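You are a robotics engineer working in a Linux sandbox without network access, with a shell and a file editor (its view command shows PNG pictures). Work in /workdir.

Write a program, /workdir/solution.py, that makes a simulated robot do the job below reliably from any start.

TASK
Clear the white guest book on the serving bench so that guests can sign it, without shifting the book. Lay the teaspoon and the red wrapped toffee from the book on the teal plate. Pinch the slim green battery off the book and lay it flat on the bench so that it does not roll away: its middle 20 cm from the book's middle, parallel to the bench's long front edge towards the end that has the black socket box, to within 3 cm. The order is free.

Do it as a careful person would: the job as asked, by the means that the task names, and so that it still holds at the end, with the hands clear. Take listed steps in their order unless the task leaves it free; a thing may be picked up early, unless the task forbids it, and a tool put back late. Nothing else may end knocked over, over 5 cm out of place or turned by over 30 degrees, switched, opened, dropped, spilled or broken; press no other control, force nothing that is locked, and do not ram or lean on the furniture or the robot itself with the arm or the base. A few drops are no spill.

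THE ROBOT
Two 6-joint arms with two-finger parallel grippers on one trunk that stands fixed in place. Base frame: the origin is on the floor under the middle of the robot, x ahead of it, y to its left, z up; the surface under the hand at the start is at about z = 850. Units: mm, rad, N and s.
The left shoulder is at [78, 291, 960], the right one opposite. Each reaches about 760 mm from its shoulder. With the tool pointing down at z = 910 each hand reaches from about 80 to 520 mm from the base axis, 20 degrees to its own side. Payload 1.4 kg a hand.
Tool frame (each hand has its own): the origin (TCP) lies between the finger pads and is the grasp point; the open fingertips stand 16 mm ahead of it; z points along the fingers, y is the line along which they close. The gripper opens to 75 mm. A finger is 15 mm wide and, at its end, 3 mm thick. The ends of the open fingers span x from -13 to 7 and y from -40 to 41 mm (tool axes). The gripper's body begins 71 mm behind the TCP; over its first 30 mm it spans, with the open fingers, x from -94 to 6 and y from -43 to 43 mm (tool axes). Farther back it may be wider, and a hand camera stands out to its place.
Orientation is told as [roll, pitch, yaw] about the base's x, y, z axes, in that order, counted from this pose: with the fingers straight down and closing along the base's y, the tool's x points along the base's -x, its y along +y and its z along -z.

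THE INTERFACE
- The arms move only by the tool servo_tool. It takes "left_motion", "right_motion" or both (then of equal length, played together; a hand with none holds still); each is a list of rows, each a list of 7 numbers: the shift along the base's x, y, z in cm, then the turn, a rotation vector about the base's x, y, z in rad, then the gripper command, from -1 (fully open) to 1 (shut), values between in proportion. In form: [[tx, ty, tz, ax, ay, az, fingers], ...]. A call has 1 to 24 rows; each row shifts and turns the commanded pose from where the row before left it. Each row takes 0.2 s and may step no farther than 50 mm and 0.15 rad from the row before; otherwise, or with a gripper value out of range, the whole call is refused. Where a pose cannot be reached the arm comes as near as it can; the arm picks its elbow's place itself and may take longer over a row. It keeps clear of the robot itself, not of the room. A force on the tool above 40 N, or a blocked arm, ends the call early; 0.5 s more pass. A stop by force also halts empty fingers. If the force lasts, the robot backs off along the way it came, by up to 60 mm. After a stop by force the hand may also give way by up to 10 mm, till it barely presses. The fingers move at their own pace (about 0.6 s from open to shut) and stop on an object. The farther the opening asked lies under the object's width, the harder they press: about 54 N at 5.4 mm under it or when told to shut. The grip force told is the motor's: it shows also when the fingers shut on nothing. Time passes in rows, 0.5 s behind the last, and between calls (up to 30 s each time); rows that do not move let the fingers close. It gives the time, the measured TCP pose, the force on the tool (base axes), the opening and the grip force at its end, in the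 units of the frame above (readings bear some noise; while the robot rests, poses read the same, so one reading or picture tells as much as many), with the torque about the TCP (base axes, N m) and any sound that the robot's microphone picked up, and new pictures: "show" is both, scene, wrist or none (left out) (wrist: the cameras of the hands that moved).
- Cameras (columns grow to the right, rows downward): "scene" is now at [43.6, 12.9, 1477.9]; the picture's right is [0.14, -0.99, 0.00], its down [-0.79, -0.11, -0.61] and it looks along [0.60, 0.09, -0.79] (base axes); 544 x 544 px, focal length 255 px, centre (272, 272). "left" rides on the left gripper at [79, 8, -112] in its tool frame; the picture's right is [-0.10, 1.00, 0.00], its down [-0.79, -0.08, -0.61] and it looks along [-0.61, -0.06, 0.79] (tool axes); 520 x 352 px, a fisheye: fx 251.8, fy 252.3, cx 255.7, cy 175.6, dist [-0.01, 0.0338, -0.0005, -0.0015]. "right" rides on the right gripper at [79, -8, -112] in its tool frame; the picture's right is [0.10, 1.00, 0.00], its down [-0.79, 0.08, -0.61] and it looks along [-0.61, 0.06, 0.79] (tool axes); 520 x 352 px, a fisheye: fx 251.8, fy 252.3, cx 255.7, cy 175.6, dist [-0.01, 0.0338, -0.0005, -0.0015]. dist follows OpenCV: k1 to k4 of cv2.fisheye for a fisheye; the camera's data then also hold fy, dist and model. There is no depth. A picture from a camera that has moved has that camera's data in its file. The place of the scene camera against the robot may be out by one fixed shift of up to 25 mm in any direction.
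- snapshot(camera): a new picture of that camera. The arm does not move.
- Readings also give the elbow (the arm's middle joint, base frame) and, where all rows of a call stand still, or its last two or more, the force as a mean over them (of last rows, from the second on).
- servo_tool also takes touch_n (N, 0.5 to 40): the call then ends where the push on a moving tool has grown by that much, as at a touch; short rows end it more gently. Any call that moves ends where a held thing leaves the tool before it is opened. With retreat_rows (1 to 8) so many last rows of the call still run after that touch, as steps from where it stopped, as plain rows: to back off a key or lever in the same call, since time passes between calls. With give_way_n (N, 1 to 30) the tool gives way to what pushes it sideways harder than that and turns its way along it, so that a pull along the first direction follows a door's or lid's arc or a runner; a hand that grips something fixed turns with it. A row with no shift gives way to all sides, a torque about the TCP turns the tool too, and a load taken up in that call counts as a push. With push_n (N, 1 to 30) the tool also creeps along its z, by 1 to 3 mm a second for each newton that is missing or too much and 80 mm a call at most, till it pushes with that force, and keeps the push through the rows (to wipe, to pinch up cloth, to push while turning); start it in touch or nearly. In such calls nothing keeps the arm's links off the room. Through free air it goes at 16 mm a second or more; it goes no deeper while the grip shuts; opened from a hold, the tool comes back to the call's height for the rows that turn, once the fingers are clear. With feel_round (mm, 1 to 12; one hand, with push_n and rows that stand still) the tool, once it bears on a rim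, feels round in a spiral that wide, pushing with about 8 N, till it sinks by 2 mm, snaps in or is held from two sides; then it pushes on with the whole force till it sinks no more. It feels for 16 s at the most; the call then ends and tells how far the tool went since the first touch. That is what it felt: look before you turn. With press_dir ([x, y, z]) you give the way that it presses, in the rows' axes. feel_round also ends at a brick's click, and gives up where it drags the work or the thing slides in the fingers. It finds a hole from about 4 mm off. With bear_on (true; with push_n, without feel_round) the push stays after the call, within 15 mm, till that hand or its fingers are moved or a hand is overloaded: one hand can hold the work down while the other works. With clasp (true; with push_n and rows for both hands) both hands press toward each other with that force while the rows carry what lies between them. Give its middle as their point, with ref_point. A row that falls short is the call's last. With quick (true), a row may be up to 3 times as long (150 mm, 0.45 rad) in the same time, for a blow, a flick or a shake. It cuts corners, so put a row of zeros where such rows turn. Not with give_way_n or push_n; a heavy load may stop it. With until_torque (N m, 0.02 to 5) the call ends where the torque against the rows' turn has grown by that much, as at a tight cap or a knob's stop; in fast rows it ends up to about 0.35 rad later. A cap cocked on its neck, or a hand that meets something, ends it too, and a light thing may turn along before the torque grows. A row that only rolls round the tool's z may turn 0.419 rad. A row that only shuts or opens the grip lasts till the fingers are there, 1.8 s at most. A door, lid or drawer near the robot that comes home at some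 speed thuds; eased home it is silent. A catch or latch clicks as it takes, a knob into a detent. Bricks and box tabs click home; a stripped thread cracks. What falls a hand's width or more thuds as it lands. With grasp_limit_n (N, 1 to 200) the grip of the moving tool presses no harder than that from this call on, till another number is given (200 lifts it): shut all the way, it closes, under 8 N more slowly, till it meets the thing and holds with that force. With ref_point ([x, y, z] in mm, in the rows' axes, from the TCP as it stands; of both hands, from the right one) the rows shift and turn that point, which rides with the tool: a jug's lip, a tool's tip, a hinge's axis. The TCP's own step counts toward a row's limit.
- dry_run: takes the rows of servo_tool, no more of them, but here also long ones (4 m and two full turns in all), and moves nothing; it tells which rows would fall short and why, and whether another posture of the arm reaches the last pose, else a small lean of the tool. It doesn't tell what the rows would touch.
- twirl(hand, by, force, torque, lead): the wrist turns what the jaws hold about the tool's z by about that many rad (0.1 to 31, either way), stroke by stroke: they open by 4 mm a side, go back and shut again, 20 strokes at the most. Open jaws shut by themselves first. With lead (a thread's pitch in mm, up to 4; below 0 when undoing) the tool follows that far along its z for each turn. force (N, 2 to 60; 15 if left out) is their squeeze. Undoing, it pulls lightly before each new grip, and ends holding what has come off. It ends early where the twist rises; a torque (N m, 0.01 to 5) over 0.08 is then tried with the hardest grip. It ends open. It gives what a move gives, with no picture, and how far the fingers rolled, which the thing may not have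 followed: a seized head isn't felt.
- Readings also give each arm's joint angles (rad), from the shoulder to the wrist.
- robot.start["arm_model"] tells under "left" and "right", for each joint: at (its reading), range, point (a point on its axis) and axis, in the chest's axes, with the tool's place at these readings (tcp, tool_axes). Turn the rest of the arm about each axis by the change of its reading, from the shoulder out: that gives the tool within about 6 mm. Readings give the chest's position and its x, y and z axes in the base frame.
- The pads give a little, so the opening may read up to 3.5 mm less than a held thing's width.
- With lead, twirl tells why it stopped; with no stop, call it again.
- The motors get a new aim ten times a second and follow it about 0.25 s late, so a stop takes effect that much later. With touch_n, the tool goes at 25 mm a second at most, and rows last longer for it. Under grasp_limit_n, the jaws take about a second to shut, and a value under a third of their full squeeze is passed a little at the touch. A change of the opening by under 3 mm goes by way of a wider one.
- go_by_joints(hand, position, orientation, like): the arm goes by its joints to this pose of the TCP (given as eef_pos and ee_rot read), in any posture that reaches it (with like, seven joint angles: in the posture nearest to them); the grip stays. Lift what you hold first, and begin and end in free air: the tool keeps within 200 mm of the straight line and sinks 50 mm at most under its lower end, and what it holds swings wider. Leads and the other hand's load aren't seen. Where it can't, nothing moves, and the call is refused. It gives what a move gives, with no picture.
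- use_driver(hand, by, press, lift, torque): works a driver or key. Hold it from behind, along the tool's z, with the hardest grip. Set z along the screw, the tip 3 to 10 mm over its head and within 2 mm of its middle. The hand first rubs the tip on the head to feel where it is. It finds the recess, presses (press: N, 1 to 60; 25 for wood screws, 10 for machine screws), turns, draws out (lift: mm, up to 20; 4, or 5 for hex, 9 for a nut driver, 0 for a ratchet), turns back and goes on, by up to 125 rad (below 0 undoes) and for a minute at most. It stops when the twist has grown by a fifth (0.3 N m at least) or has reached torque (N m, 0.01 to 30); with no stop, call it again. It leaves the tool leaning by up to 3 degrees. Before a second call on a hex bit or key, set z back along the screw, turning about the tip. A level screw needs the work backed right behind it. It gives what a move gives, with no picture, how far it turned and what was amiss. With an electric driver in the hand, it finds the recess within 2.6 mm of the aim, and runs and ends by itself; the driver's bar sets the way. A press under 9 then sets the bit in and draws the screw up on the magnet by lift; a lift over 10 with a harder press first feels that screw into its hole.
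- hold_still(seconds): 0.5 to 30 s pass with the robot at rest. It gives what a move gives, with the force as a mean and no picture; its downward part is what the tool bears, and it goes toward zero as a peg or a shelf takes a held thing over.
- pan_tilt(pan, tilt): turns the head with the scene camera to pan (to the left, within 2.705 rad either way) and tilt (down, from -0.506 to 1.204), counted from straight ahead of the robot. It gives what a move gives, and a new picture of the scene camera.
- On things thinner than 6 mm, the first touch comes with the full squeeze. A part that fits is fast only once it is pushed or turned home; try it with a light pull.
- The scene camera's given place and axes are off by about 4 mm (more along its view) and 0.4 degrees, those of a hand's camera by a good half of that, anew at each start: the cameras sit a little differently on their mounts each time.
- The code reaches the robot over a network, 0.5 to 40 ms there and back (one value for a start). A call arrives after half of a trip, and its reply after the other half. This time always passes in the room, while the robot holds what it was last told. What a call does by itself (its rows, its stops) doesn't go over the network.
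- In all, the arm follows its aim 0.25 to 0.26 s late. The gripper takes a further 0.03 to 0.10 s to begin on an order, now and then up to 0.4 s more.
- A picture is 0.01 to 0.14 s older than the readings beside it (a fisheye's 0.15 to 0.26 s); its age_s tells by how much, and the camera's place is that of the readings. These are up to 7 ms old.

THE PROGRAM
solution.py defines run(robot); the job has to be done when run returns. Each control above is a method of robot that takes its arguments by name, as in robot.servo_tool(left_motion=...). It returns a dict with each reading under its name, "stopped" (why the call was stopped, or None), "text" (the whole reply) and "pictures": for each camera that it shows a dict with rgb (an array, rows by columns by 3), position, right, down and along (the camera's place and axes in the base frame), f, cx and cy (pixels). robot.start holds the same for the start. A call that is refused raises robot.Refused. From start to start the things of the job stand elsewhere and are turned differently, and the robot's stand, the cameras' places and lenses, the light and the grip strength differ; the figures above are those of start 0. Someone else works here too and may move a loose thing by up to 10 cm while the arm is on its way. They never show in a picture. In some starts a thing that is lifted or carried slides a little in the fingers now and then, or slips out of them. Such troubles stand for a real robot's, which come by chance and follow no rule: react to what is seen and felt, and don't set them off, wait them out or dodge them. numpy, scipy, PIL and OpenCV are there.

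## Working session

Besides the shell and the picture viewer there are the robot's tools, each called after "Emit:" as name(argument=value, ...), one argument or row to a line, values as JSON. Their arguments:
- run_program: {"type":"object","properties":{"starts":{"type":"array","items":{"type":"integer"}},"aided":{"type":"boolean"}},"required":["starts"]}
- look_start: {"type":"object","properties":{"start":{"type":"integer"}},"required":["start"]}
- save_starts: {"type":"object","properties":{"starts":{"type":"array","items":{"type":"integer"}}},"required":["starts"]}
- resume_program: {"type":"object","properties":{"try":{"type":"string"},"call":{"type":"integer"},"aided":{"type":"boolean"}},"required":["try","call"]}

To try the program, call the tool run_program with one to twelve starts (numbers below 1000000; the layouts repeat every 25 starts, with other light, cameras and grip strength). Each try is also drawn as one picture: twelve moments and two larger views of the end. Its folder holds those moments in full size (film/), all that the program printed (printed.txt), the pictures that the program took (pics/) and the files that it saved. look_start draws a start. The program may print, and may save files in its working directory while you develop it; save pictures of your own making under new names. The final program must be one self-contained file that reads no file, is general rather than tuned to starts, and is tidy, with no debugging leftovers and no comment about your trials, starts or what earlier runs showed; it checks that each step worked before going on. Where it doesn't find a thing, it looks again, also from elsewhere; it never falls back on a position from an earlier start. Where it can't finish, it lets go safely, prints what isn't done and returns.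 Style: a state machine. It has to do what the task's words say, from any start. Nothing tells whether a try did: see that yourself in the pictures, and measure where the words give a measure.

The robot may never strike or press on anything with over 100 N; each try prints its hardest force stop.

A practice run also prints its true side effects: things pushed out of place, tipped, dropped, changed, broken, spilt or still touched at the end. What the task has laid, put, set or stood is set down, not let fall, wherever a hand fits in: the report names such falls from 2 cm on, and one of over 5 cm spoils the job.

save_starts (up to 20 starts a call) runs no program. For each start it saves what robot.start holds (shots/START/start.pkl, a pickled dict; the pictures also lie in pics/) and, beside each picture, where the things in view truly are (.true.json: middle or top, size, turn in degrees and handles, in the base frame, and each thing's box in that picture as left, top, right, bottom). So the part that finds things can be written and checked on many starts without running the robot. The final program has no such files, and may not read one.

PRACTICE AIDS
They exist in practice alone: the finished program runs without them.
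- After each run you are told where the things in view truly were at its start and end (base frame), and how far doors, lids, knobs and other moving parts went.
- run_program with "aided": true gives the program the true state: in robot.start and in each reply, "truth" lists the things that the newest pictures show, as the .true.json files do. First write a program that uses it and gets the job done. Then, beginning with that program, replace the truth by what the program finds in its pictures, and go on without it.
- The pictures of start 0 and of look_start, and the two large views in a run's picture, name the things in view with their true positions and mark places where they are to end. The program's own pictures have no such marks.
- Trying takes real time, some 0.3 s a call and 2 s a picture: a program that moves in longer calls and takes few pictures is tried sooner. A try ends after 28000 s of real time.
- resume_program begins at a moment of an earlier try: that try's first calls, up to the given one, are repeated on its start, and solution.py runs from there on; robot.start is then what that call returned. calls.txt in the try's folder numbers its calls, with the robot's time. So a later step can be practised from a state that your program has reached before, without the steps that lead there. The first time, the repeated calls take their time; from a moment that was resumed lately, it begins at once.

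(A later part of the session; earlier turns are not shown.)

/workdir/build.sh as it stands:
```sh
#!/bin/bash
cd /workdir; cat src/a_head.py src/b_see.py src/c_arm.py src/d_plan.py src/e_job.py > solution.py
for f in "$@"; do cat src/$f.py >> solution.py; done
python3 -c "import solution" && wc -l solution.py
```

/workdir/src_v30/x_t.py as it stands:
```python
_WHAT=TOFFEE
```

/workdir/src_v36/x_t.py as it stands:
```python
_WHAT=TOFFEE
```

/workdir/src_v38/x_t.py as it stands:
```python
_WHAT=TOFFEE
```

```bash
cd /workdir && cat src/b_see.py
```

```text
# ---------------------------------------------------------------- seeing

class View:
    """A picture whose camera pose can be corrected by a shift and a turn about a pivot."""

    def __init__(self, picture, pivot=None):
        self.picture = picture
        self.rgb = picture["rgb"].astype(np.float32)
        self.read_origin = np.array(picture["position"], float)
        self.read_axes = np.array([picture[k] for k in ("right", "down", "along")], float).T
        self.pivot = self.read_origin.copy() if pivot is None else pivot
        self.clear = np.ones(self.rgb.shape[:2], np.float32)
        self.correct(np.zeros(6))

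    def correct(self, error):
        turn = rotation(error[3:6])
        self.origin = self.pivot + error[:3] + turn @ (self.read_origin - self.pivot)
        self.axes = turn @ self.read_axes

    def pixels(self, in_camera):
        pic = self.picture
        x, y, z = np.moveaxis(in_camera, -1, 0)
        if pic.get("model") == "fisheye":
            radius = np.hypot(x, y) + 1e-9
            angle = np.minimum(np.arctan2(radius, z), 1.5)
            scale = angle * np.polyval([*pic["dist"][::-1], 1], angle ** 2) / radius
        else:
            scale = 1 / np.maximum(z, 1e-3)
        return np.stack([pic["cx"] - 0.5 + pic["f"] * scale * x,
                         pic["cy"] - 0.5 + pic.get("fy", pic["f"]) * scale * y], -1)

    def project(self, points):
        return self.pixels((points - self.origin) @ self.axes)


class HandView(View):
    """A hand camera's picture, with the gripper masked out."""

    def __init__(self, picture, tcp, tool, gap, mount, mount_axes):
        super().__init__(picture, tcp)
        self.gap, self.mount, self.mount_axes = gap, mount, mount_axes
        self.read_origin, self.read_axes = tcp + tool @ mount, tool @ mount_axes
        self.correct(np.zeros(6))
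        rows, columns = np.indices(self.clear.shape)
        hidden = np.hypot(columns - picture["cx"], rows - picture["cy"]) > 1.04 * picture["f"]
        hidden = (hidden | (rows > picture["cy"] + 0.25 * picture["f"])).astype(np.uint8)
        for side in (-1, 1):
            fill_sections(hidden, self.tool_pixels(self.finger(side)))
        self.clear = 1 - cv2.dilate(hidden, np.ones((9, 9), np.uint8)).astype(np.float32)

    def tool_pixels(self, points, shift=0):
        return self.pixels((points - self.mount - shift) @ self.mount_axes)

    def finger(self, side):
        return np.array([[[x, side * (self.gap / 2 + y), z] for x in (far, near) for y in (0, thick)]
                         for z, far, near, thick in FINGER])

    def fitted_mount(self):
        """Where the camera truly sits on the hand, told by the fingertips' outlines, or None."""
        points, tangents, insides = [], [], []
        for side in (-1, 1):
            (far, _, inner, outer), (_, _, _, outer_back) = self.finger(side)[:2]
            for first, last, parts in ((inner, far, np.linspace(0.15, 0.4, 3)),
                                       (outer, outer_back, np.linspace(0.1, 0.7, 8)),
                                       (inner, outer, [0.4, 0.5, 0.6])):
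                points += [first + part * (last - first) for part in parts]
                tangents += [(last - first) / distance(last, first)] * len(parts)
                insides += [(inner + outer_back) / 2] * len(parts)
        points, tangents, insides = map(np.array, (points, tangents, insides))
        darkness, shift = -np.log(self.rgb.mean(2) + 60), np.zeros(3)
        for reach in (6, 3, 2):
            pixels = self.tool_pixels(points, shift)
            outward = image_normals(self.tool_pixels(points + tangents, shift) - pixels,
                                    pixels - self.tool_pixels(insides, shift))
            found, drop = find_edges([(darkness, pixels)], outward, reach)

            def misses(shift):
                return ((self.tool_pixels(points, shift) - found) * outward).sum(1)

            shift = least_squares(lambda shift: np.r_[softened(misses(shift)[drop > 0.2] / (reach / 5)),
                                                      shift / 2], shift).x
        agrees = (drop > 0.2) & (np.abs(misses(shift)) < 1)
        return self.mount + shift if agrees.reshape(2, -1).mean(1).min() > 0.8 else None


def image_normals(tangents, outward):
    normals = tangents[:, ::-1] * [1, -1] / (distance(tangents, 0)[:, None] + 1e-9)
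    return normals * np.sign((normals * outward).sum(1))[:, None]


def find_edges(layers, outward, reach):
    """Where images drop most along each normal, and by how much; 0 where they are hidden.

    Each layer is an image and the pixels of an edge expected in it; all are matched together.
    Returns the pixels of the first layer's edge.
    """
    steps, pixels = np.arange(-reach - 1.5, reach + 1.51, 0.25), layers[0][1]
    profile = sum(map_coordinates(image, (starts[:, None] + steps[:, None] * outward[:, None]).T[::-1],
                                  order=1, cval=np.nan).T for image, starts in layers)
    drop = np.nan_to_num(profile[:, :-12] - profile[:, 12:])
    near_peak = np.abs(np.arange(drop.shape[1]) - drop.argmax(1)[:, None]) <= 6
    weight = np.maximum(drop - 0.7 * drop.max(1, keepdims=True), 0) * near_peak + 1e-9
    found = pixels + ((weight @ steps[6:-6]) / weight.sum(1))[:, None] * outward
    return found, drop.max(1) * np.isfinite(profile[:, np.abs(steps) <= 3.5]).all(1)


def softened(misses):
    """Residuals in which outliers count little."""
    return np.sign(misses) * np.sqrt(np.log1p(misses ** 2))


def fill_sections(image, sections, value=1):
    """Draws the body spanned by each pair of neighbouring sections, given in pixels."""
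    fixed = np.round(np.clip(sections, -4000, 4000) * 16).astype(np.int32)
    for first, second in zip(fixed, fixed[1:]):
        cv2.fillConvexPoly(image, cv2.convexHull(np.vstack([first, second])), value, cv2.LINE_8, 4)


def whiteness(rgb):
    red, green, blue = np.moveaxis(rgb + 5, -1, 0)
    return ramp(blue / red, 0.68, 0.85) * ramp(green / red, 1.4, 1.25) * ramp(np.minimum(red, green), 55, 90)


def tealness(rgb):
    red, green, blue = np.moveaxis(rgb + 5, -1, 0)
    return ramp(np.minimum(green, blue) / red, 1.25, 1.5) * ramp(green, 35, 60)


class TopView:
    """A picture redrawn as seen from straight above, on a level plane."""

    def __init__(self, view, middle, half_size, z, step):
        self.view, self.z, self.step = view, z, step
        self.corner = np.subtract(middle, half_size)
        counts = (2 * np.broadcast_to(half_size, 2) / step).astype(int) + 1
        self.xy = self.corner + step * np.stack(np.meshgrid(*map(np.arange, counts)), -1)
        pixels = view.project(at_height(self.xy, z)).astype(np.float32)
        self.rgb = cv2.remap(view.rgb, pixels, None, cv2.INTER_LINEAR)
        self.clear = (cv2.remap(view.clear, pixels, None, cv2.INTER_LINEAR) > 0.99).astype(np.float32)

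    def cells(self, points):
        """Where points of any height show in the top."""
        rays = points - self.view.origin
        hits = self.view.origin + rays * (self.z - self.view.origin[2]) / np.minimum(rays[..., 2:], -1)
        return (hits[..., :2] - self.corner) / self.step

    def hits(self, z):
        """Where the ray through each cell meets another level."""
        origin = self.view.origin
        return origin[:2] + (self.xy - origin[:2]) * (z - origin[2]) / (self.z - origin[2])

    def likeness(self, kind, layout):
        """From 0 to 1, how far each cell stands out from its ground in a thing's colour."""
        red, green, blue = np.moveaxis(self.rgb, -1, 0)
        if kind is TOFFEE:
            return self.standing_out((red - green) / (red + green + 10), 0.55)
        if kind is BATTERY:
            other = np.maximum(red, blue)
            return self.standing_out((green - other) / (green + other + 10), 0.2)
        return self.metal(layout)

    def metal(self, layout):
        """Metal mirrors the room: it is dark on the book, dark or grey on the plate, cold on the wood."""
        red, green, blue = np.moveaxis(self.rgb, -1, 0)
        matt = cv2.morphologyEx(green, cv2.MORPH_OPEN, np.ones((int(7 / self.step) | 1,) * 2, np.uint8))
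        ground = -self.ground(-matt)
        dark = np.clip((ground - green) / (0.7 * ground + 10), 0, 1)
        warmth = (red - green) / (red + green + 10)
        teal = self.ground(warmth)
        grey = ramp(teal, -0.15, -0.25) * np.clip((teal - warmth) / (0.75 * teal - 1e-3), 0, 1)
        off_top, off_foot = (outside_book(self.hits(z), layout.book, layout.book_yaw) for z in (BOOK_Z, BENCH_Z))
        off_rim = distance(self.hits(PLATE_RIM_Z), layout.plate) - PLATE_RADIUS
        blur = 1.6 * distance(at_height(self.xy, self.z), self.view.origin) / self.view.picture["f"]
        on_wood = np.min([off_top, off_foot, off_rim], axis=0) > blur
        coldness = (blue + 8) / (red + 8)
        wood = on_wood & (self.clear > 0) & (coldness < 0.7)
        cold = on_wood * ramp(coldness / (np.median(coldness[wood]) if wood.any() else 0.5), 1.2, 1.7)
        metal = np.where(on_wood, self.standing_out(cold, 1), np.maximum(dark, grey))
        metal[(off_top > blur / 2) & (off_foot < 0)] *= 0.4
        toffee, battery = ramp(warmth, 0.1, 0.5) * self.likeness(TOFFEE, layout), self.likeness(BATTERY, layout)
        return metal * ramp(np.maximum(toffee, battery), 0.6, 0.35)

    def ground(self, feature):
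        size = int(42 / self.step) | 1
        kernel = np.ones((size, size), np.uint8)
        smooth = cv2.blur(feature, (3, 3))
        lowest = cv2.erode(np.where(self.clear > 0, smooth, np.float32(1e3)), kernel)
        return np.minimum(cv2.dilate(np.where(lowest < 1e3, lowest, np.float32(-255)), kernel), 1)

    def standing_out(self, feature, pure):
        ground = self.ground(feature)
        return np.clip((feature - ground) / np.maximum(pure - ground, 0.6 * pure), 0, 1)

    def search(self, likeness, outline, yaws, rim, allowed=None):
        """The best place and yaw for a flat shape, filled and with an empty rim round it."""
        reach = int((np.abs(outline).max() * 1.3 + rim) / self.step)
        evidence = (likeness - 0.3) * self.clear
        rim_kernel = cv2.getStructuringElement(cv2.MORPH_ELLIPSE, (2 * int(rim / self.step) + 1,) * 2)
        best = (-np.inf, None, None)
        for yaw in yaws:
            shape = np.zeros((2 * reach + 1,) * 2, np.uint8)
            fill_sections(shape, outline @ turn2(yaw).T / self.step + reach)
            around = cv2.dilate(shape, rim_kernel) - shape
            stamp = (shape / shape.sum() - around / around.sum()).astype(np.float32)
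            score = cv2.filter2D(evidence, -1, stamp, borderType=cv2.BORDER_CONSTANT)
            if allowed is not None:
                score[~allowed] = -1
            _, peak, _, (column, row) = cv2.minMaxLoc(score)
            if peak > best[0]:
                best = (peak, self.xy[row, column].copy(), yaw)
        return best


BOOK_OUTLINE = np.array([[[-1, -1], [-1, 1]], [[1, -1], [1, 1]]]) * BOOK_SIZE / 2
CIRCLE = heading(np.linspace(0, 2 * np.pi, 72, endpoint=False)).T
PLATE_OUTLINE = PLATE_RADIUS * CIRCLE.reshape(2, -1, 2)


def landmark_edges(book, book_yaw, plate):
    """Points on the top edges of book and plate, their outward normals, and the edges' depths."""
    normals = np.repeat([[1, 0], [0, 1], [-1, 0], [0, -1]], 24, axis=0)
    spread = np.tile(np.linspace(-0.92, 0.92, 24), 4)[:, None]
    points = book + ((normals + spread * normals[:, ::-1]) * BOOK_SIZE / 2) @ turn2(book_yaw).T
    return (np.vstack([at_height(points, BOOK_Z), at_height(plate + PLATE_RADIUS * CIRCLE, PLATE_RIM_Z)]),
            at_height(np.vstack([normals @ turn2(book_yaw).T, CIRCLE]), 0),
            np.repeat([BOOK_Z - BENCH_Z, 0], [len(points), len(CIRCLE)]))


@dataclass
class Fit:
    """What align found, and on how many points of each outline the picture agrees."""
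    state: np.ndarray
    on_book: int
    on_plate: int
    off_book: int           # points of the book's outline that are in view but don't agree

    def support(self):
        return self.on_book + self.on_plate

    def sound(self):
        return self.support() >= 30 and self.off_book <= 5 + self.on_book / 4


def rough_align(view, guess, spread):
    """Like align, but by the white of the book and the teal of the plate: coarser, from farther off."""
    angles = np.mgrid[-1:1:0.035, -0.75:0.3:0.035].reshape(2, -1).T + 1e-3
    off_axis = distance(angles, 0)[:, None]
    rays = np.c_[angles * np.sin(off_axis) / off_axis, np.cos(off_axis)]
    pixels = view.pixels(rays).astype(np.float32)[None]
    shown = cv2.remap(view.clear, pixels, None, cv2.INTER_NEAREST)[0] > 0
    colours = cv2.remap(cv2.blur(view.rgb, (5, 5)), pixels, None, cv2.INTER_LINEAR)[0][shown]
    seen = np.r_[whiteness(colours), tealness(colours)]

    def residuals(change, blur):
        state = guess + change * spread
        view.correct(state)
        ways = rays[shown] @ view.axes.T
        ranges = np.outer([BENCH_Z, BOOK_Z, PLATE_RIM_Z] - view.origin[2], 1 / np.minimum(ways[:, 2], -0.05))
        hits = view.origin[:2] + ranges[..., None] * ways[:, :2]
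        outside = np.array([outside_book(hits[:2], state[6:8], state[8]).min(0),
                            distance(hits[2], state[9:]) - PLATE_RADIUS])
        blurs = blur * np.maximum(ranges[1], 50) ** 1.5 / 150 ** 0.5
        return np.r_[0.5 - 0.5 * np.tanh(outside / blurs).ravel() - seen, 0.7 * change]

    change = np.zeros(len(guess))
    for blur in (0.08, 0.03):
        change = least_squares(residuals, change, args=(blur,), max_nfev=15).x
    return guess + change * spread


def align(view, guess, spread, start):
    """Fits the outlines of book and plate to a picture, beginning at start.

    The unknowns are the camera's error (6), the book's place and yaw (3) and the plate's
    place (2), each held to its guess within its spread.
    """
    red, green, blue = np.where(view.clear > 0, np.moveaxis(view.rgb, -1, 0), np.nan)
    blueness = blue - red

    def edges(state):
        view.correct(state)
        return landmark_edges(state[6:8], state[8], state[9:])

    state = start
    for reach in (14, 8, 4, 3) if isinstance(view, HandView) else (5, 3):
        points, normals, depths = edges(state)
        pixels = view.project(points)
        outward = image_normals(view.project(points + np.cross(UP, normals)) - pixels,
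                                view.project(points + normals) - pixels)
        side_shown = ((view.project(points - np.outer(depths, UP)) - pixels) * outward).sum(1)
        feet = pixels + np.maximum(side_shown, 0)[:, None] * outward
        found, drop = find_edges([(green, pixels), (blueness, feet)], outward, reach)
        good = drop > 18

        def misses(change):
            points = edges(guess + change * spread)[0]
            return ((view.project(points) - found) * outward).sum(1)

        def residuals(change):
            return np.r_[softened(misses(change)[good] / max(0.6, reach / 6)), 0.7 * change]

        change = least_squares(residuals, (state - guess) / spread, max_nfev=25).x
        state = guess + change * spread
    agrees = good & (np.abs(misses(change)) < 1.3)
    on_book, on_plate = agrees[:-len(CIRCLE)].sum(), agrees[-len(CIRCLE):].sum()
    return Fit(state, on_book, on_plate, np.count_nonzero(drop[:-len(CIRCLE)]) - on_book)


def locate_hand(view, layout, error, closely):
    """Fits a hand's error and the plate's place to its picture; closely if the error is about known."""
    shift, turn = (4, 0.02) if closely else (12, 0.055)
    guess = np.r_[error, layout.book, layout.book_yaw, layout.plate]
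    spread = np.array([shift] * 3 + [turn] * 3 + [0.01, 0.01, 1e-4, 6, 6])
    fit = align(view, guess, spread, rough_align(view, guess, spread))
    if fit.on_plate < 25:
        view.correct(fit.state)
        top = TopView(view, layout.plate, 240, PLATE_RIM_Z, 2.5)
        score, plate, _ = top.search(tealness(top.rgb), PLATE_OUTLINE, [0], 15,
                                     distance(top.xy, layout.plate) < 130)
        if score > 0.45:
            guess[9:] = plate
            fit = max(fit, align(view, guess, spread, np.r_[fit.state[:9], plate]), key=Fit.support)
    return locate_hand(view, layout, error, False) if closely and not fit.sound() else fit


def body_sections(thing):
    along, wide, middle, high = thing.kind.stations.T
    ring = CIRCLE[::6] * np.c_[wide, high][:, None] + np.c_[0 * middle, middle][:, None]
    across, height = np.moveaxis(ring, -1, 0)
    return at_height(thing.point(along)[:, None] + np.multiply.outer(across, heading(thing.yaw + np.pi / 2)),
                     thing.ground(along)[:, None] + height)


def fit_thing(view, layout, guess):
    """Moves a thing's model until it covers its image. Returns it with a score from 0 to 1."""
    kind = guess.kind
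    length = kind.stations[-1, 0]
    top = TopView(view, guess.xy, length + 45, guess.z + 6, 0.5 if isinstance(view, HandView) else 1.0)
    likeness = top.likeness(kind, layout)
    evidence = (likeness - 0.42) * top.clear

    def placed(offset):
        return replace(guess, xy=guess.xy + turn2(guess.yaw) @ offset[:2], yaw=guess.yaw + offset[2] / length)

    def covered(thing):
        mask, sections = np.zeros(evidence.shape, np.uint8), top.cells(body_sections(thing))
        fill_sections(mask, sections[kind.coloured_from:])
        if kind is BATTERY:     # its bare near end hides some of the green
            cap_is_near = (view.origin[:2] - thing.xy) @ heading(thing.yaw) < 0
            fill_sections(mask, sections[[0, 1] if cap_is_near else [2, 2]], 0)
        return mask

    def merit(offset, image):
        mask = covered(placed(offset))
        return cv2.mean(image, mask)[0] * cv2.countNonZero(mask)

    offset, moves = np.zeros(3), np.vstack([np.eye(3), [[0, 0.6, 0.6], [0, 0.6, -0.6]]])
    for stride in (4, 2, 1, 0.5, 0.25):
        image = cv2.GaussianBlur(evidence, (0, 0), max(stride, 0.5) / top.step)
        best = merit(offset, image)
        for _ in range(6):
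            neighbours = offset + stride * np.vstack([moves, -moves])
            merits = [merit(neighbour, image) for neighbour in neighbours]
            if max(merits) <= best:
                break
            best, offset = max(merits), neighbours[np.argmax(merits)]
    thing = placed(offset)
    mask = covered(thing)
    around = cv2.dilate(mask, np.ones((2 * int(7 / top.step) + 1,) * 2, np.uint8)) - mask
    shown, shown_around = mask * top.clear > 0, around * top.clear > 0
    if shown.sum() < 0.4 * mask.sum() + 1 or not shown_around.any():
        return thing, 0.0
    if kind is BATTERY and not isinstance(view, HandView):
        thing = point_cap_backward(top, thing)
    return thing, likeness[shown].mean() - likeness[shown_around].mean()


def point_cap_backward(top, battery):
    """The green part alone doesn't tell at which end the silver cap is: looks at both."""
    cap_end, green_start, green_end = BATTERY.stations[:, 0]
    flipped = replace(battery, xy=battery.point(green_start + green_end), yaw=battery.yaw + np.pi)

    def contrast(thing):
        cap, left = thing.point(np.linspace(cap_end + 1, green_start - 4, 8)), heading(thing.yaw + np.pi / 2)
        lines = np.array([at_height(cap + aside * left, thing.z + height)
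                          for aside, height in ((-14, 6), (14, 6), (-4, 9), (0, 10), (4, 9))])
        colours = cv2.remap(top.rgb, top.cells(lines).astype(np.float32), None, cv2.INTER_LINEAR)
        return distance(colours[:2, None], colours[2:]).min(0).mean()

    return max((battery, flipped), key=contrast)


def find_thing(view, layout, kind, middle, half_size):
    """Looks for a thing on the bench top within a window. Returns the best match and its score."""
    top = TopView(view, middle, half_size, BOOK_Z + 4, 2.0)
    along, wide = kind.stations[kind.coloured_from:, :2].T
    outline = np.stack([np.c_[along, -wide], np.c_[along, wide]], 1)
    yaws = np.linspace(0, 2 * np.pi, 60, endpoint=False) if kind is SPOON else np.arange(12) * np.pi / 12
    lies_on = np.maximum(whiteness(top.rgb), tealness(top.rgb))
    lies_on = np.maximum(lies_on, (top.rgb[..., 0] > top.rgb[..., 2] + 15) & (top.rgb[..., 1] > 45))
    shown = cv2.blur(top.clear, (25, 25))
    allowed = (cv2.blur(lies_on * top.clear, (25, 25)) > 0.55 * shown) & (layout.behind_edge(top.xy) > 0)
    if kind is SPOON:       # other things on the bench are grey too
        allowed &= np.minimum(outside_book(top.xy, layout.book, layout.book_yaw),
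                              distance(top.xy, layout.plate) - PLATE_RADIUS) < 130
    score, xy, yaw = top.search(top.likeness(kind, layout), outline, yaws, 8, allowed)
    if score < 0.08:
        return None, 0.0
    if kind is not SPOON and kind in layout.things:
        known = layout.things[kind]
        if abs(wrap(yaw - known.yaw)) > np.pi / 2:
            xy, yaw = xy + (along[0] + along[-1]) * heading(yaw), yaw + np.pi
    return settle_thing(view, layout, layout.laid(kind, xy, yaw))


def settle_thing(view, layout, guess):
    """Fits a thing, and again as long as its new place gives it another height."""
    for _ in range(3):
        thing, score = fit_thing(view, layout, guess)
        guess = layout.laid(thing.kind, thing.xy, thing.yaw)
        if abs(guess.z - thing.z) < 1:
            break
    if thing.z > BENCH_Z and layout.astride_rim(thing):     # it may as well lie under the rim
        return max((thing, score), fit_thing(view, layout, replace(thing, z=BENCH_Z, slope=0.0)),
                   key=itemgetter(1))
    return thing, score


def follow_thing(view, layout, known):
    """Finds a thing again, or None. The farther from its known place, the clearer the match must be."""
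    kind, matches = known.kind, [settle_thing(view, layout, known)]
    if matches[0][1] < CLEAR_SCORE:
        matches.append(find_thing(view, layout, kind, known.xy, 130 + kind.stations[-1, 0]))
    for thing, score in sorted(matches, key=itemgetter(1), reverse=True):
        if thing and score > np.interp(distance(thing.xy, known.xy), [8, 40], [kind.least_score, CLEAR_SCORE]):
            return thing
    return None


def find_front_edge(view, layout):
    """The bench's front edge is the long, straight step from dark to bright before the book."""
    depths, spread = np.arange(-330.0, -BOOK_SIZE[0] / 2 - 8), np.linspace(-330, 330, 67)
    grid = np.stack(np.meshgrid(depths, spread, indexing="ij"), -1)
    best = (15, None, None)
    for yaw in np.radians(np.arange(-30, 30.1, 0.5)):
        pixels = view.project(at_height(layout.book + grid @ turn2(yaw).T, BENCH_Z)).astype(np.float32)
        strip = cv2.remap(view.rgb, pixels, None, cv2.INTER_LINEAR)[..., 1]
        rise = np.minimum(strip[6:] - strip[:-6], 90).mean(1)
        if rise.max() > best[0]:
            best = (rise.max(), yaw, layout.book @ heading(yaw) + depths[rise.argmax() + 3])
    return best[1:]


def map_bench(picture):
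    """Finds book, plate, front edge and things in a head picture. Returns a Layout or None."""
    view = View(picture)
    top = TopView(view, (520, 0), (300, 600), BOOK_Z, 3.0)
    book_score, book, yaw = top.search(whiteness(top.rgb), BOOK_OUTLINE, np.radians(np.arange(-90, 90, 5)), 15)
    plate_score, plate, _ = top.search(tealness(top.rgb), PLATE_OUTLINE, [0], 15)
    if min(book_score, plate_score) < 0.4:
        return None
    spread = np.array([0.01, 0.01, 12, 0.004, 0.004, 0.0001, 20, 20, 0.2, 20, 20])
    guess = np.r_[np.zeros(6), book, yaw, plate]
    fit = align(view, guess, spread, guess)
    if fit.on_book < 55 or fit.on_plate < 40:
        return None
    layout = Layout(fit.state[6:8], fit.state[8], fit.state[9:])
    layout.edge_yaw, layout.edge_offset = find_front_edge(view, layout)
    if layout.edge_yaw is None:
        return None
    middle = layout.book + (130 - layout.behind_edge(layout.book)) * heading(layout.edge_yaw)
    for kind in KINDS:
        thing, score = find_thing(view, layout, kind, middle, (210, 470))
        if score > kind.least_score:
            layout.things[kind] = thing
    return layout
```

```bash
cd /workdir && cat src/x_drop3.py src/x_t.py src/z_debug.py src/x_collect.py; cat t_tuck.py; cat t_book.py
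```

```text
_carry=Job.carry; _DROPPED=[]; _choose=Job.choose
_WHAT=_WHAT if '_WHAT' in globals() else SPOON
_RANGE=_RANGE if '_RANGE' in globals() else (98,114)
def _only(self):
    for k in KINDS:
        if k is not _WHAT: self.attempts[k]=99
    self.done=lambda k: k is not _WHAT or Job.done(self,k)
    if _DROPPED and '_COLLECT' in globals():
        T=self.robot.truth; t=T[_N[_WHAT.name]]; L=self.layout; arm=self.arms[0]
        xy=np.array(t['centre'][:2])+L.book-T['guest book']['centre'][:2]; yaw=wrap(np.radians(t['yaw']),np.pi)
        for tilt in TILTS[1:]:
            tool=tool_axes(tilt,yaw); p=at_height(xy+15*heading(yaw),917)
            if arm.strain(p,tool)<3: break
        arm.move(at_height(arm.inward(p,60),952),tool,26); arm.opening=26; arm.move(p,tool,14); self.look(arm); self.look(arm)
        arm.move(p-14*UP,tool,7); self.look(arm)
        return State.END
    return _choose(self)
Job.choose=_only
def _drop_carry(self):
    arm,L=self.arm,self.layout
    if _DROPPED: return _carry(self)
    _DROPPED.append(1)
    rng=np.random.default_rng(int(abs(self.robot.start['left_eef_pos'][0]*1000+self.robot.start['pictures']['scene']['rgb'].sum()))+7)
    goal,start=self.transfer.goal,arm.tcp+arm.tool@self.held_at
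    line=np.linspace(start[:2],goal.xy,400); th=heading(goal.yaw)
    half=min(45,self.kind.stations[-1,0])
    r=distance(line[:,None]+np.linspace(-half,half,31)[:,None]*th,L.plate).min(1); want=rng.uniform(*_RANGE)
    spot=line[np.argmin(np.abs(r-want))]
    clear_z=L.top(line[:,None,None]+np.multiply.outer(np.linspace(0,self.kind.stations[-1,0]+15,8),CIRCLE[::4]),self.kind).max()+20
    arm.rise_to(arm.tcp[2]+clear_z-start[2],5)
    way=np.r_[(goal.xy-start[:2])/distance(goal.xy,start[:2]),0]; v=rng.uniform(4,12)
    tcp,tool=self.goal_pose(clear_z-goal.z); arm.move(tcp+np.r_[spot-goal.xy,0]-3.3*v*way,tool,13)
    rows=[[*(v*way/10),0,0,0,g] for g in (1,1,1,.5,.5)]
    arm.reply=self.robot.servo_tool(**{arm.side+'_motion':[[float(x) for x in r] for r in rows]}); arm.lead*=0
    arm.set_fingers(0,4)
    T=self.robot.truth; t=T[_N[self.kind.name]]; u=heading(np.radians(t['yaw'])); d=np.array(T['side plate']['centre'][:2])-t['centre'][:2]
    _print('DROP want',_f(want),'v',_f(v),'outside book',_f(outside_book(np.array(t['centre'][:2]),np.array(T['guest book']['centre'][:2]),0)),'axis r',_f(u[0]*d[1]-u[1]*d[0]),'tangent at',_f(d@u),'z',t['centre'][2],'yaw',t['yaw'],'tilt',t['tilt'])
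    raise Interrupted('test drop')
Job.carry=_drop_carry

_WHAT=SPOON


# ======== development only ========
import pickle as _pk, time as _time
_LOG=[]; _EV=[]; _OUT=[]; _print=print
def print(*a):
    x=' '.join(map(str,a)); _OUT.append(x)
    if not x.startswith((' ','[','cpu')) or '!!' in x: _print(x[:200])
_N={'teaspoon':'teaspoon','toffee':'wrapped toffee','battery':'aa battery'}
def _f(a,n=1): return np.round(np.asarray(a,float),n).tolist()
class _Spy:
    def __init__(s,r): s._r=r; s.start=r.start; s.Refused=r.Refused; s.truth={}; s.t=0; s.n=0; s._see(r.start)
    def _see(s,rep):
        s.t=rep['t']
        s.truth.update({t['name']:t for t in rep.get('truth',[])})
    def __getattr__(s,name):
        def call(**kw):
            rep=getattr(s._r,name)(**kw); s.n+=1; s._see(rep); _LOG.append((name,kw,rep))
            if rep.get('stopped') or 'sound' in rep['text']: print('   !!',s.t,[l for l in rep['text'].split('\n') if not l.startswith(('left_','right_','chest','head','t:'))])
            return rep
        return call
def _wrap(cls,name,after):
    f=getattr(cls,name)
    def g(self,*a,**k):
        out=f(self,*a,**k); after(self,out,*a,**k); return out
    setattr(cls,name,g)
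def _things(job):
    L=job.layout;T=job.robot.truth;out=[]
    d=L.book-T['guest book']['centre'][:2] if 'guest book' in T else np.zeros(2)
    for k,t in sorted(L.things.items(),key=lambda i:i[0] is not job.kind):
        x=f"{k.name[:3]} {_f(t.xy-d)} {np.degrees(wrap(t.yaw)):.1f} z{t.z:.0f} s{getattr(t,'score',0):.2f}"
        if _N[k.name] in T: u=T[_N[k.name]]; x+=f" (true {_f(u['centre'],0)} {u['yaw']:.0f} tilt {u['tilt']})"
        out.append(x)
    return ' | '.join(out)
for _s in State:
    if _s is not State.END:
        def _mk(name,f):
            def g(self):
                print(f'[{self.robot.t:.1f} #{self.robot.n}] {name}'); return f(self)
            return g
        setattr(Job,_s.name.lower(),_mk(_s.name,getattr(Job,_s.name.lower())))
_al=align; _FITS=[]
def align(view,guess,spread,start):
    out=_al(view,guess,spread,start); _FITS.append((out,guess,spread)); return out
def _look(j,view,arm):
    out,guess,spread=max(_FITS,key=lambda f:f[0].support()); L=j.layout; s=np.r_[arm.error,L.book,L.book_yaw,L.plate]
    _EV.append(dict(n=len(_LOG),state=s,guess=guess,spread=spread,origin=view.origin,axes=view.axes,things={k.name:(t.xy,t.yaw,t.z) for k,t in L.things.items()},edge=(L.edge_yaw,L.edge_offset)))
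    print('    look',len(_LOG),_f(s[:3]),_f(np.degrees(s[3:6])),'plate',_f(s[9:]-s[6:8]),int(out.on_book),int(out.on_plate),'off',int(out.off_book),'' if out.sound() else 'UNSOUND',[int(f[0].support()) for f in _FITS] if len(_FITS)>1 else ''); _FITS.clear()
_wrap(Job,'look',_look)
_wrap(Job,'survey',lambda j,o:_FITS.clear())
_ft=fit_thing
def fit_thing(view,*a,**k):
    t,s=_ft(view,*a,**k); t.score=s; return t,s
_wrap(Job,'sight',lambda j,o,**k: print('    sight',_things(j),'mount',_f([m-j.arm.mount for m in j.arm.fitted_mounts[-1:]]),len(j.arm.fitted_mounts)))
_wrap(Job,'survey',lambda j,o: j.layout and print('    survey book',_f(j.layout.book),'edge',_f(np.degrees(j.layout.edge_yaw)),_f(j.layout.book[0]-j.layout.edge_offset),_things(j),'goal miss',_f(j.layout.things[BATTERY].xy-j.layout.battery_goal()) if BATTERY in j.layout.things else None))
def _tr(j,o):
    t=j.transfer
    if t and o is not State.FINISH: print('    plan',j.kind.name,t.arm.side,'along',t.grip.along,'aside',t.grip.aside,'yaw',_f(np.degrees(wrap(t.grip.yaw))),'open',_f(t.grip.opening),'clear',_f(t.grip.clearance),'tilt',_f(np.degrees([t.grip.tilt,t.goal_tilt])),'goal',_f(t.goal.xy),_f(np.degrees(wrap(t.goal.yaw))),'cost',_f(t.cost))
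_wrap(Job,'choose',_tr);_wrap(Job,'approach',_tr)
_wrap(Arm,'move',lambda a,o,p,R,*x: print('      move',_f(p,0),'err',_f(a.tcp-p),_f(np.degrees(rotation_vector(a.tool@R.T))),'elbow',_f(a.angles[2],2)))
_wrap(Arm,'shift',lambda a,o,d,*x: print('        shift',_f(d),_f(a.tcp)))
_wrap(Arm,'creep',lambda a,o,p: print('      creep',o,'err',_f(a.tcp-p)))
_wrap(Arm,'set_fingers',lambda a,o,*x,**k: print('      fingers',_f(x[0]),'gap',a.gap,a.reading('grasp_force'),_f(a.tcp)))
_wrap(Arm,'touch_down',lambda a,o,z: print('      touch',o,'z-expected',_f(a.tcp-z),_f([r[2][a.side+'_eef_pos'][2]+a.error[2]-z[2] for r in _LOG[-9:] if a.side+'_eef_pos' in r[2]])))
def run(robot):
    t0=_time.process_time(); job=Job(_Spy(robot))
    try: job.run()
    finally:
        print('cpu',round(_time.process_time()-t0,1)); _pk.dump(dict(start=robot.start,log=_LOG,ev=_EV),open('log.pkl','wb'))
        open('trace.txt','w').write('\n'.join(_OUT)+'\n')

_COLLECT=1
import sys,glob,pickle,numpy as np
from multiprocessing import Pool
import solution as S
from t_align import views
def rel(th,t,off): return f"d{(th.xy-off-t['centre'][:2]).round().astype(int)} y{np.degrees(S.wrap(th.yaw-np.radians(t['yaw']))):.0f} z{th.z:.0f} sl{th.slope:.2f}"
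def work(run):
    d=pickle.load(open(run+'/log.pkl','rb')); T={t['name']:t for t in d['start']['truth']}; last=None
    drop=[i for i,(n,k,r) in enumerate(d['log']) if n=='servo_tool' and len(k.get('left_motion',[]))==5 and k['left_motion'][-1][-1]==.5][0]
    for i,(n,k,r) in enumerate(d['log']):
        T.update({t['name']:t for t in r.get('truth',[])})
        if n=='pan_tilt' and i>drop: last=(i,r); break
    L=S.map_bench(last[1]['pictures']['scene']); t=T['teaspoon']; off=L.book-T['guest book']['centre'][:2]
    u=S.heading(np.radians(t['yaw'])); p=np.array(T['side plate']['centre'][:2])-t['centre'][:2]
    out=f"{run[5:]} r{u[0]*p[1]-u[1]*p[0]:.0f} at{p@u:.0f} z{t['centre'][2]:.0f} t{t['tilt']} HEAD "
    th=L.things.get(S.SPOON); out+=rel(th,t,off) if th else 'none'
    for e,v,T,side,rep in [x for x in views(S,run) if x[0]['n']>last[0]][:3:2]:
        off=e['state'][6:8]-T['guest book']['centre'][:2]; L.plate=e['state'][9:]; L.book=e['state'][6:8]; t=T['teaspoon']
        new=S.follow_thing(v,L,th or L.laid(S.SPOON,off+t['centre'][:2],0.))
        out+=' | '+(rel(new,t,off)+f" s{S.fit_thing(v,L,new)[1]:.2f}" if new else 'none'); th=new or th
    if th:
        L.things[S.SPOON]=th; g=S.grips(L,th)
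        out+=' | '+(f"grip c{g[0][0]:.0f} a{g[0][1].along}" if g else 'no grip')
    return out
if __name__=='__main__':
    with Pool(2) as p: print('\n'.join(p.map(work,[r for q in sys.argv[1].split(',') for r in sorted(glob.glob(f'runs/{q}*'))])))
import json,glob,sys
from solution import *
from PIL import Image
def load(f):
    p=json.load(open(f[:-4]+'.json')); p=p.get('camera',p); p['rgb']=np.array(Image.open(f).convert('RGB')); return p
for d in sorted(glob.glob(f'runs/{sys.argv[1]}_start*')):
    fs=sorted(glob.glob(d+'/pics/*_scene.png'))[1:]
    A,B=map_bench(load(fs[0])),map_bench(load(fs[-1]))
    print(d[5:],len(fs),'book shift',(B.book-A.book).round(1),'turn',round(np.degrees(wrap(B.book_yaw-A.book_yaw,np.pi)),2),'plate shift',(B.plate-A.plate).round(1),'battery miss',(B.things[BATTERY].xy-B.battery_goal()).round(0))
```

```bash
cd /workdir && printf '\n_WHAT=SPOON\n_RANGE=(96,106)\n' > src/x_t.py && ./build.sh z_debug x_t x_drop3 && ls runs | tail -5
```

```text
1551 solution.py
040_start5
040_start8
040_start9
041_start222
042_start222
```

Emit:
run_program(
  starts=[16,2,9,22,5,19],
  aided=true,
)

```text
start 16: the program ran to its end; ended at 163 s after 80 calls; force stops 0; side effects: teaspoon doesn't lie flat; picture: runs/043_start16/film.png
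truly, at the start (base frame, mm): teaspoon middle [459.0, 104.0, 868.0], turned 0.0 degrees; side plate middle [432.0, 258.0, 860.0], turned 177.0 degrees; wrapped toffee middle [459.0, 49.0, 867.0], turned 0.0 degrees; aa battery middle [459.0, -26.0, 868.0], turned 0.0 degrees; serving bench left end top [460.0, 50.0, 850.0], turned 0.0 degrees; tea bag middle [625.0, -390.0, 853.0]; tea bag middle [615.0, -465.0, 853.0]; top serving bench drawer middle [607.0, -250.0, 660.0], slid to 0.0 (shut 0.0, open 638.0); guest book middle [459.0, 34.0, 855.0], turned 0.0 degrees; mug middle [680.0, -540.0, 897.0], turned -110.0 degrees; milk jug middle [780.0, -380.0, 900.0], turned -100.0 degrees; sugar bowl middle [800.0, -230.0, 878.0], turned 0.0 degrees; mug middle [660.0, -670.0, 897.0], turned -60.0 degrees; kitchen scale tare button middle [624.0, 340.0, 869.0], slid to -0.0 (shut 0.0, open 2.0)
truly, at the end (base frame, mm): teaspoon middle [444.0, 80.0, 868.0], turned -2.0 degrees; side plate middle [432.0, 258.0, 860.0], turned 177.0 degrees; wrapped toffee middle [458.0, 49.0, 867.0], turned 0.0 degrees; aa battery middle [458.0, -24.0, 868.0], turned 0.0 degrees; serving bench left end top [460.0, 50.0, 850.0], turned 0.0 degrees; tea bag middle [615.0, -465.0, 853.0]; tea bag middle [625.0, -390.0, 853.0]; kitchen scale tare button middle [624.0, 340.0, 869.0], slid to -0.0 (shut 0.0, open 2.0); mug middle [680.0, -540.0, 897.0], turned -110.0 degrees; mug middle [660.0, -670.0, 897.0], turned -60.0 degrees; kitchen scale middle [710.0, 395.0, 859.0], turned -90.0 degrees
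truly, parts that move: top serving bench drawer slides from 0 (shut) to 638 (open) mm: 0 at the start, 0 to 0 on the way, 0 at the end; kitchen scale tare button slides from 0 (shut) to 2 (open) mm: -0 at the start, -0 to -0 on the way, -0 at the end; white lantern door turns from 0 (shut) to 120 (open) degrees: 0 at the start, 0 to 0 on the way, 0 at the end; white lantern carry ring turns from 0 (shut) to 95 (open) degrees: 0 at the start, 0 to 0 on the way, 0 at the end
straddle: the fingers don't get round the teaspoon
back_off: the teaspoon doesn't keep still
Not done: battery, teaspoon, toffee

start 2: the program ran to its end; ended at 166 s after 96 calls; force stops 0; side effects: none; picture: runs/043_start2/film.png
truly, at the start (base frame, mm): teaspoon middle [532.0, 49.0, 868.0], turned 0.0 degrees; side plate middle [471.0, 235.0, 860.0], turned 165.0 degrees; wrapped toffee middle [532.0, -6.0, 867.0], turned 0.0 degrees; aa battery middle [532.0, -81.0, 868.0], turned 0.0 degrees; serving bench left end top [510.0, 0.0, 850.0], turned 0.0 degrees; kitchen scale tare button middle [674.0, 290.0, 869.0], slid to -0.0 (shut 0.0, open 2.0); guest book middle [532.0, -21.0, 855.0], turned 0.0 degrees; tea bag middle [675.0, -440.0, 853.0]; top serving bench drawer middle [657.0, -300.0, 660.0], slid to 0.0 (shut 0.0, open 638.0); tea bag middle [665.0, -515.0, 853.0]; kitchen scale middle [760.0, 345.0, 859.0], turned -90.0 degrees; white lantern door middle [802.0, 170.0, 942.0], turned to 0.0 degrees (shut 0.0, open 120.0); mug middle [730.0, -590.0, 897.0], turned -110.0 degrees; left serving bench door middle [391.0, 193.0, 450.0], turned to 0.0 degrees (shut 0.0, open 108.0)
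truly, at the end (base frame, mm): teaspoon middle [481.0, 235.0, 864.0], turned -3.0 degrees; side plate middle [471.0, 235.0, 860.0], turned 165.0 degrees; wrapped toffee middle [532.0, -6.0, 867.0], turned 0.0 degrees; aa battery middle [532.0, -79.0, 868.0], turned 0.0 degrees; serving bench left end top [510.0, 0.0, 850.0], turned 0.0 degrees; tea bag middle [665.0, -515.0, 853.0]; tea bag middle [675.0, -440.0, 853.0]; kitchen scale tare button middle [674.0, 290.0, 869.0], slid to -0.0 (shut 0.0, open 2.0)
truly, parts that move: kitchen scale tare button slides from 0 (shut) to 2 (open) mm: -0 at the start, -0 to -0 on the way, -0 at the end; top serving bench drawer slides from 0 (shut) to 638 (open) mm: 0 at the start, 0 to 0 on the way, 0 at the end; white lantern door turns from 0 (shut) to 120 (open) degrees: 0 at the start, 0 to 0 on the way, 0 at the end; left serving bench door turns from 0 (shut) to 108 (open) degrees: 0 at the start, 0 to 0 on the way, 0 at the end; white lantern carry ring turns from 0 (shut) to 95 (open) degrees: 0 at the start, 0 to 0 on the way, 0 at the end
DROP want 105.3 v 5.6 outside book 51.5 axis r 102.0 tangent at -37.0 z 857.0 yaw 0.0 tilt 13
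carry: test drop
Not done: battery, toffee

start 9: the program ran to its end; ended at 275 s after 167 calls; force stops 0; side effects: none; picture: runs/043_start9/film.png
truly, at the start (base frame, mm): teaspoon middle [556.0, 15.0, 868.0], turned 0.0 degrees; side plate middle [520.0, 189.0, 860.0], turned -17.0 degrees; wrapped toffee middle [556.0, -40.0, 867.0], turned 0.0 degrees; aa battery middle [556.0, -115.0, 868.0], turned 0.0 degrees; serving bench left end top [560.0, -50.0, 850.0], turned 0.0 degrees; guest book middle [556.0, -55.0, 855.0], turned 0.0 degrees
truly, at the end (base frame, mm): teaspoon middle [533.0, 192.0, 864.0], turned -2.0 degrees; side plate middle [520.0, 189.0, 860.0], turned -17.0 degrees; wrapped toffee middle [556.0, -40.0, 867.0], turned 0.0 degrees; aa battery middle [556.0, -113.0, 868.0], turned 0.0 degrees; serving bench left end top [560.0, -50.0, 850.0], turned 0.0 degrees
truly, parts that move: white lantern door turns from 0 (shut) to 120 (open) degrees: 0 at the start, 0 to 0 on the way, 0 at the end; white lantern carry ring turns from 0 (shut) to 95 (open) degrees: 0 at the start, 0 to 0 on the way, 0 at the end; kitchen scale tare button slides from 0 (shut) to 2 (open) mm: -0 at the start, -0 to -0 on the way, -0 at the end; left serving bench door turns from 0 (shut) to 108 (open) degrees: 0 at the start, 0 to 0 on the way, 0 at the end
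DROP want 103.9 v 11.9 outside book 34.5 axis r 106.6 tangent at -25.9 z 857.0 yaw -1.0 tilt 0
carry: test drop
Not done: battery, toffee

start 22: the program ran to its end; ended at 169 s after 106 calls; force stops 0; side effects: none; picture: runs/043_start22/film.png
truly, at the start (base frame, mm): teaspoon middle [556.0, -3.0, 868.0], turned 0.0 degrees; side plate middle [524.0, 201.0, 860.0], turned 130.0 degrees; wrapped toffee middle [556.0, -58.0, 867.0], turned 0.0 degrees; aa battery middle [556.0, -133.0, 868.0], turned 0.0 degrees; serving bench left end top [560.0, -50.0, 850.0], turned 0.0 degrees; guest book middle [556.0, -73.0, 855.0], turned 0.0 degrees
truly, at the end (base frame, mm): teaspoon middle [532.0, 199.0, 863.0], turned -2.0 degrees; side plate middle [524.0, 201.0, 860.0], turned 130.0 degrees; wrapped toffee middle [556.0, -58.0, 867.0], turned 0.0 degrees; aa battery middle [556.0, -135.0, 868.0], turned 0.0 degrees; serving bench left end top [560.0, -50.0, 850.0], turned 0.0 degrees
truly, parts that move: white lantern door turns from 0 (shut) to 120 (open) degrees: 0 at the start, 0 to 0 on the way, 0 at the end; white lantern carry ring turns from 0 (shut) to 95 (open) degrees: 0 at the start, 0 to 0 on the way, 0 at the end; kitchen scale tare button slides from 0 (shut) to 2 (open) mm: -0 at the start, -0 to -0 on the way, -0 at the end; top serving bench drawer slides from 0 (shut) to 638 (open) mm: 0 at the start, 0 to 0 on the way, 0 at the end; left serving bench door turns from 0 (shut) to 108 (open) degrees: 0 at the start, 0 to 0 on the way, 0 at the end
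DROP want 104.5 v 6.0 outside book 60.5 axis r 110.7 tangent at -17.9 z 857.0 yaw -1.0 tilt 5
carry: test drop
Not done: battery, toffee

start 5: the program ran to its end; ended at 343 s after 199 calls; force stops 0; side effects: none; picture: runs/043_start5/film.png
truly, at the start (base frame, mm): teaspoon middle [589.0, 25.0, 868.0], turned 0.0 degrees; side plate middle [540.0, 186.0, 860.0], turned 94.0 degrees; wrapped toffee middle [589.0, -30.0, 867.0], turned 0.0 degrees; aa battery middle [589.0, -105.0, 868.0], turned 0.0 degrees; serving bench left end top [560.0, -50.0, 850.0], turned 0.0 degrees; guest book middle [589.0, -45.0, 855.0], turned 0.0 degrees; kitchen scale tare button middle [724.0, 240.0, 869.0], slid to -0.0 (shut 0.0, open 2.0); tea bag middle [725.0, -490.0, 853.0]; top serving bench drawer middle [707.0, -350.0, 660.0], slid to 0.0 (shut 0.0, open 638.0); tea bag middle [715.0, -565.0, 853.0]; kitchen scale middle [810.0, 295.0, 859.0], turned -90.0 degrees
truly, at the end (base frame, mm): teaspoon middle [550.0, 186.0, 864.0], turned 3.0 degrees; side plate middle [540.0, 186.0, 860.0], turned 94.0 degrees; wrapped toffee middle [589.0, -30.0, 867.0], turned 0.0 degrees; aa battery middle [589.0, -103.0, 868.0], turned 0.0 degrees; serving bench left end top [560.0, -50.0, 850.0], turned 0.0 degrees
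truly, parts that move: kitchen scale tare button slides from 0 (shut) to 2 (open) mm: -0 at the start, -0 to -0 on the way, -0 at the end; top serving bench drawer slides from 0 (shut) to 638 (open) mm: 0 at the start, 0 to 0 on the way, 0 at the end; white lantern door turns from 0 (shut) to 120 (open) degrees: 0 at the start, 0 to 0 on the way, 0 at the end; white lantern carry ring turns from 0 (shut) to 95 (open) degrees: 0 at the start, 0 to 0 on the way, 0 at the end; left serving bench door turns from 0 (shut) to 108 (open) degrees: 0 at the start, 0 to 0 on the way, 0 at the end
DROP want 97.6 v 7.8 outside book 23.5 axis r 106.2 tangent at -19.5 z 857.0 yaw 3.0 tilt 13
carry: test drop
Not done: battery, toffee

start 19: the program ran to its end; ended at 235 s after 113 calls; force stops 0; side effects: teaspoon doesn't lie flat; teaspoon was let fall 4 cm into its place; picture: runs/043_start19/film.png
truly, at the start (base frame, mm): teaspoon middle [512.0, 95.0, 868.0], turned 0.0 degrees; side plate middle [520.0, 240.0, 860.0], turned 0.0 degrees; wrapped toffee middle [512.0, 40.0, 867.0], turned 0.0 degrees; aa battery middle [512.0, -35.0, 868.0], turned 0.0 degrees; serving bench left end top [510.0, 0.0, 850.0], turned 0.0 degrees; tea bag middle [675.0, -440.0, 853.0]; guest book middle [512.0, 25.0, 855.0], turned 0.0 degrees; tea bag middle [665.0, -515.0, 853.0]; top serving bench drawer middle [657.0, -300.0, 660.0], slid to 0.0 (shut 0.0, open 638.0); kitchen scale tare button middle [674.0, 290.0, 869.0], slid to -0.0 (shut 0.0, open 2.0); mug middle [730.0, -590.0, 897.0], turned -110.0 degrees
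truly, at the end (base frame, mm): teaspoon middle [548.0, 145.0, 857.0], turned -6.0 degrees; side plate middle [520.0, 240.0, 860.0], turned 0.0 degrees; wrapped toffee middle [512.0, 39.0, 867.0], turned 0.0 degrees; aa battery middle [512.0, -38.0, 868.0], turned 0.0 degrees; serving bench left end top [510.0, 0.0, 850.0], turned 0.0 degrees; tea bag middle [665.0, -515.0, 853.0]; tea bag middle [675.0, -440.0, 853.0]; kitchen scale tare button middle [674.0, 290.0, 869.0], slid to -0.0 (shut 0.0, open 2.0)
truly, parts that move: top serving bench drawer slides from 0 (shut) to 638 (open) mm: 0 at the start, 0 to 0 on the way, 0 at the end; kitchen scale tare button slides from 0 (shut) to 2 (open) mm: -0 at the start, -0 to -0 on the way, -0 at the end; white lantern door turns from 0 (shut) to 120 (open) degrees: 0 at the start, 0 to 0 on the way, 0 at the end; white lantern carry ring turns from 0 (shut) to 95 (open) degrees: 0 at the start, 0 to 0 on the way, 0 at the end
DROP want 104.6 v 11.3 outside book 10.5 axis r 101.3 tangent at 13.1 z 857.0 yaw 4.0 tilt 13
carry: test drop
back_off: the teaspoon doesn't keep still
Not done: battery, teaspoon, toffee
```

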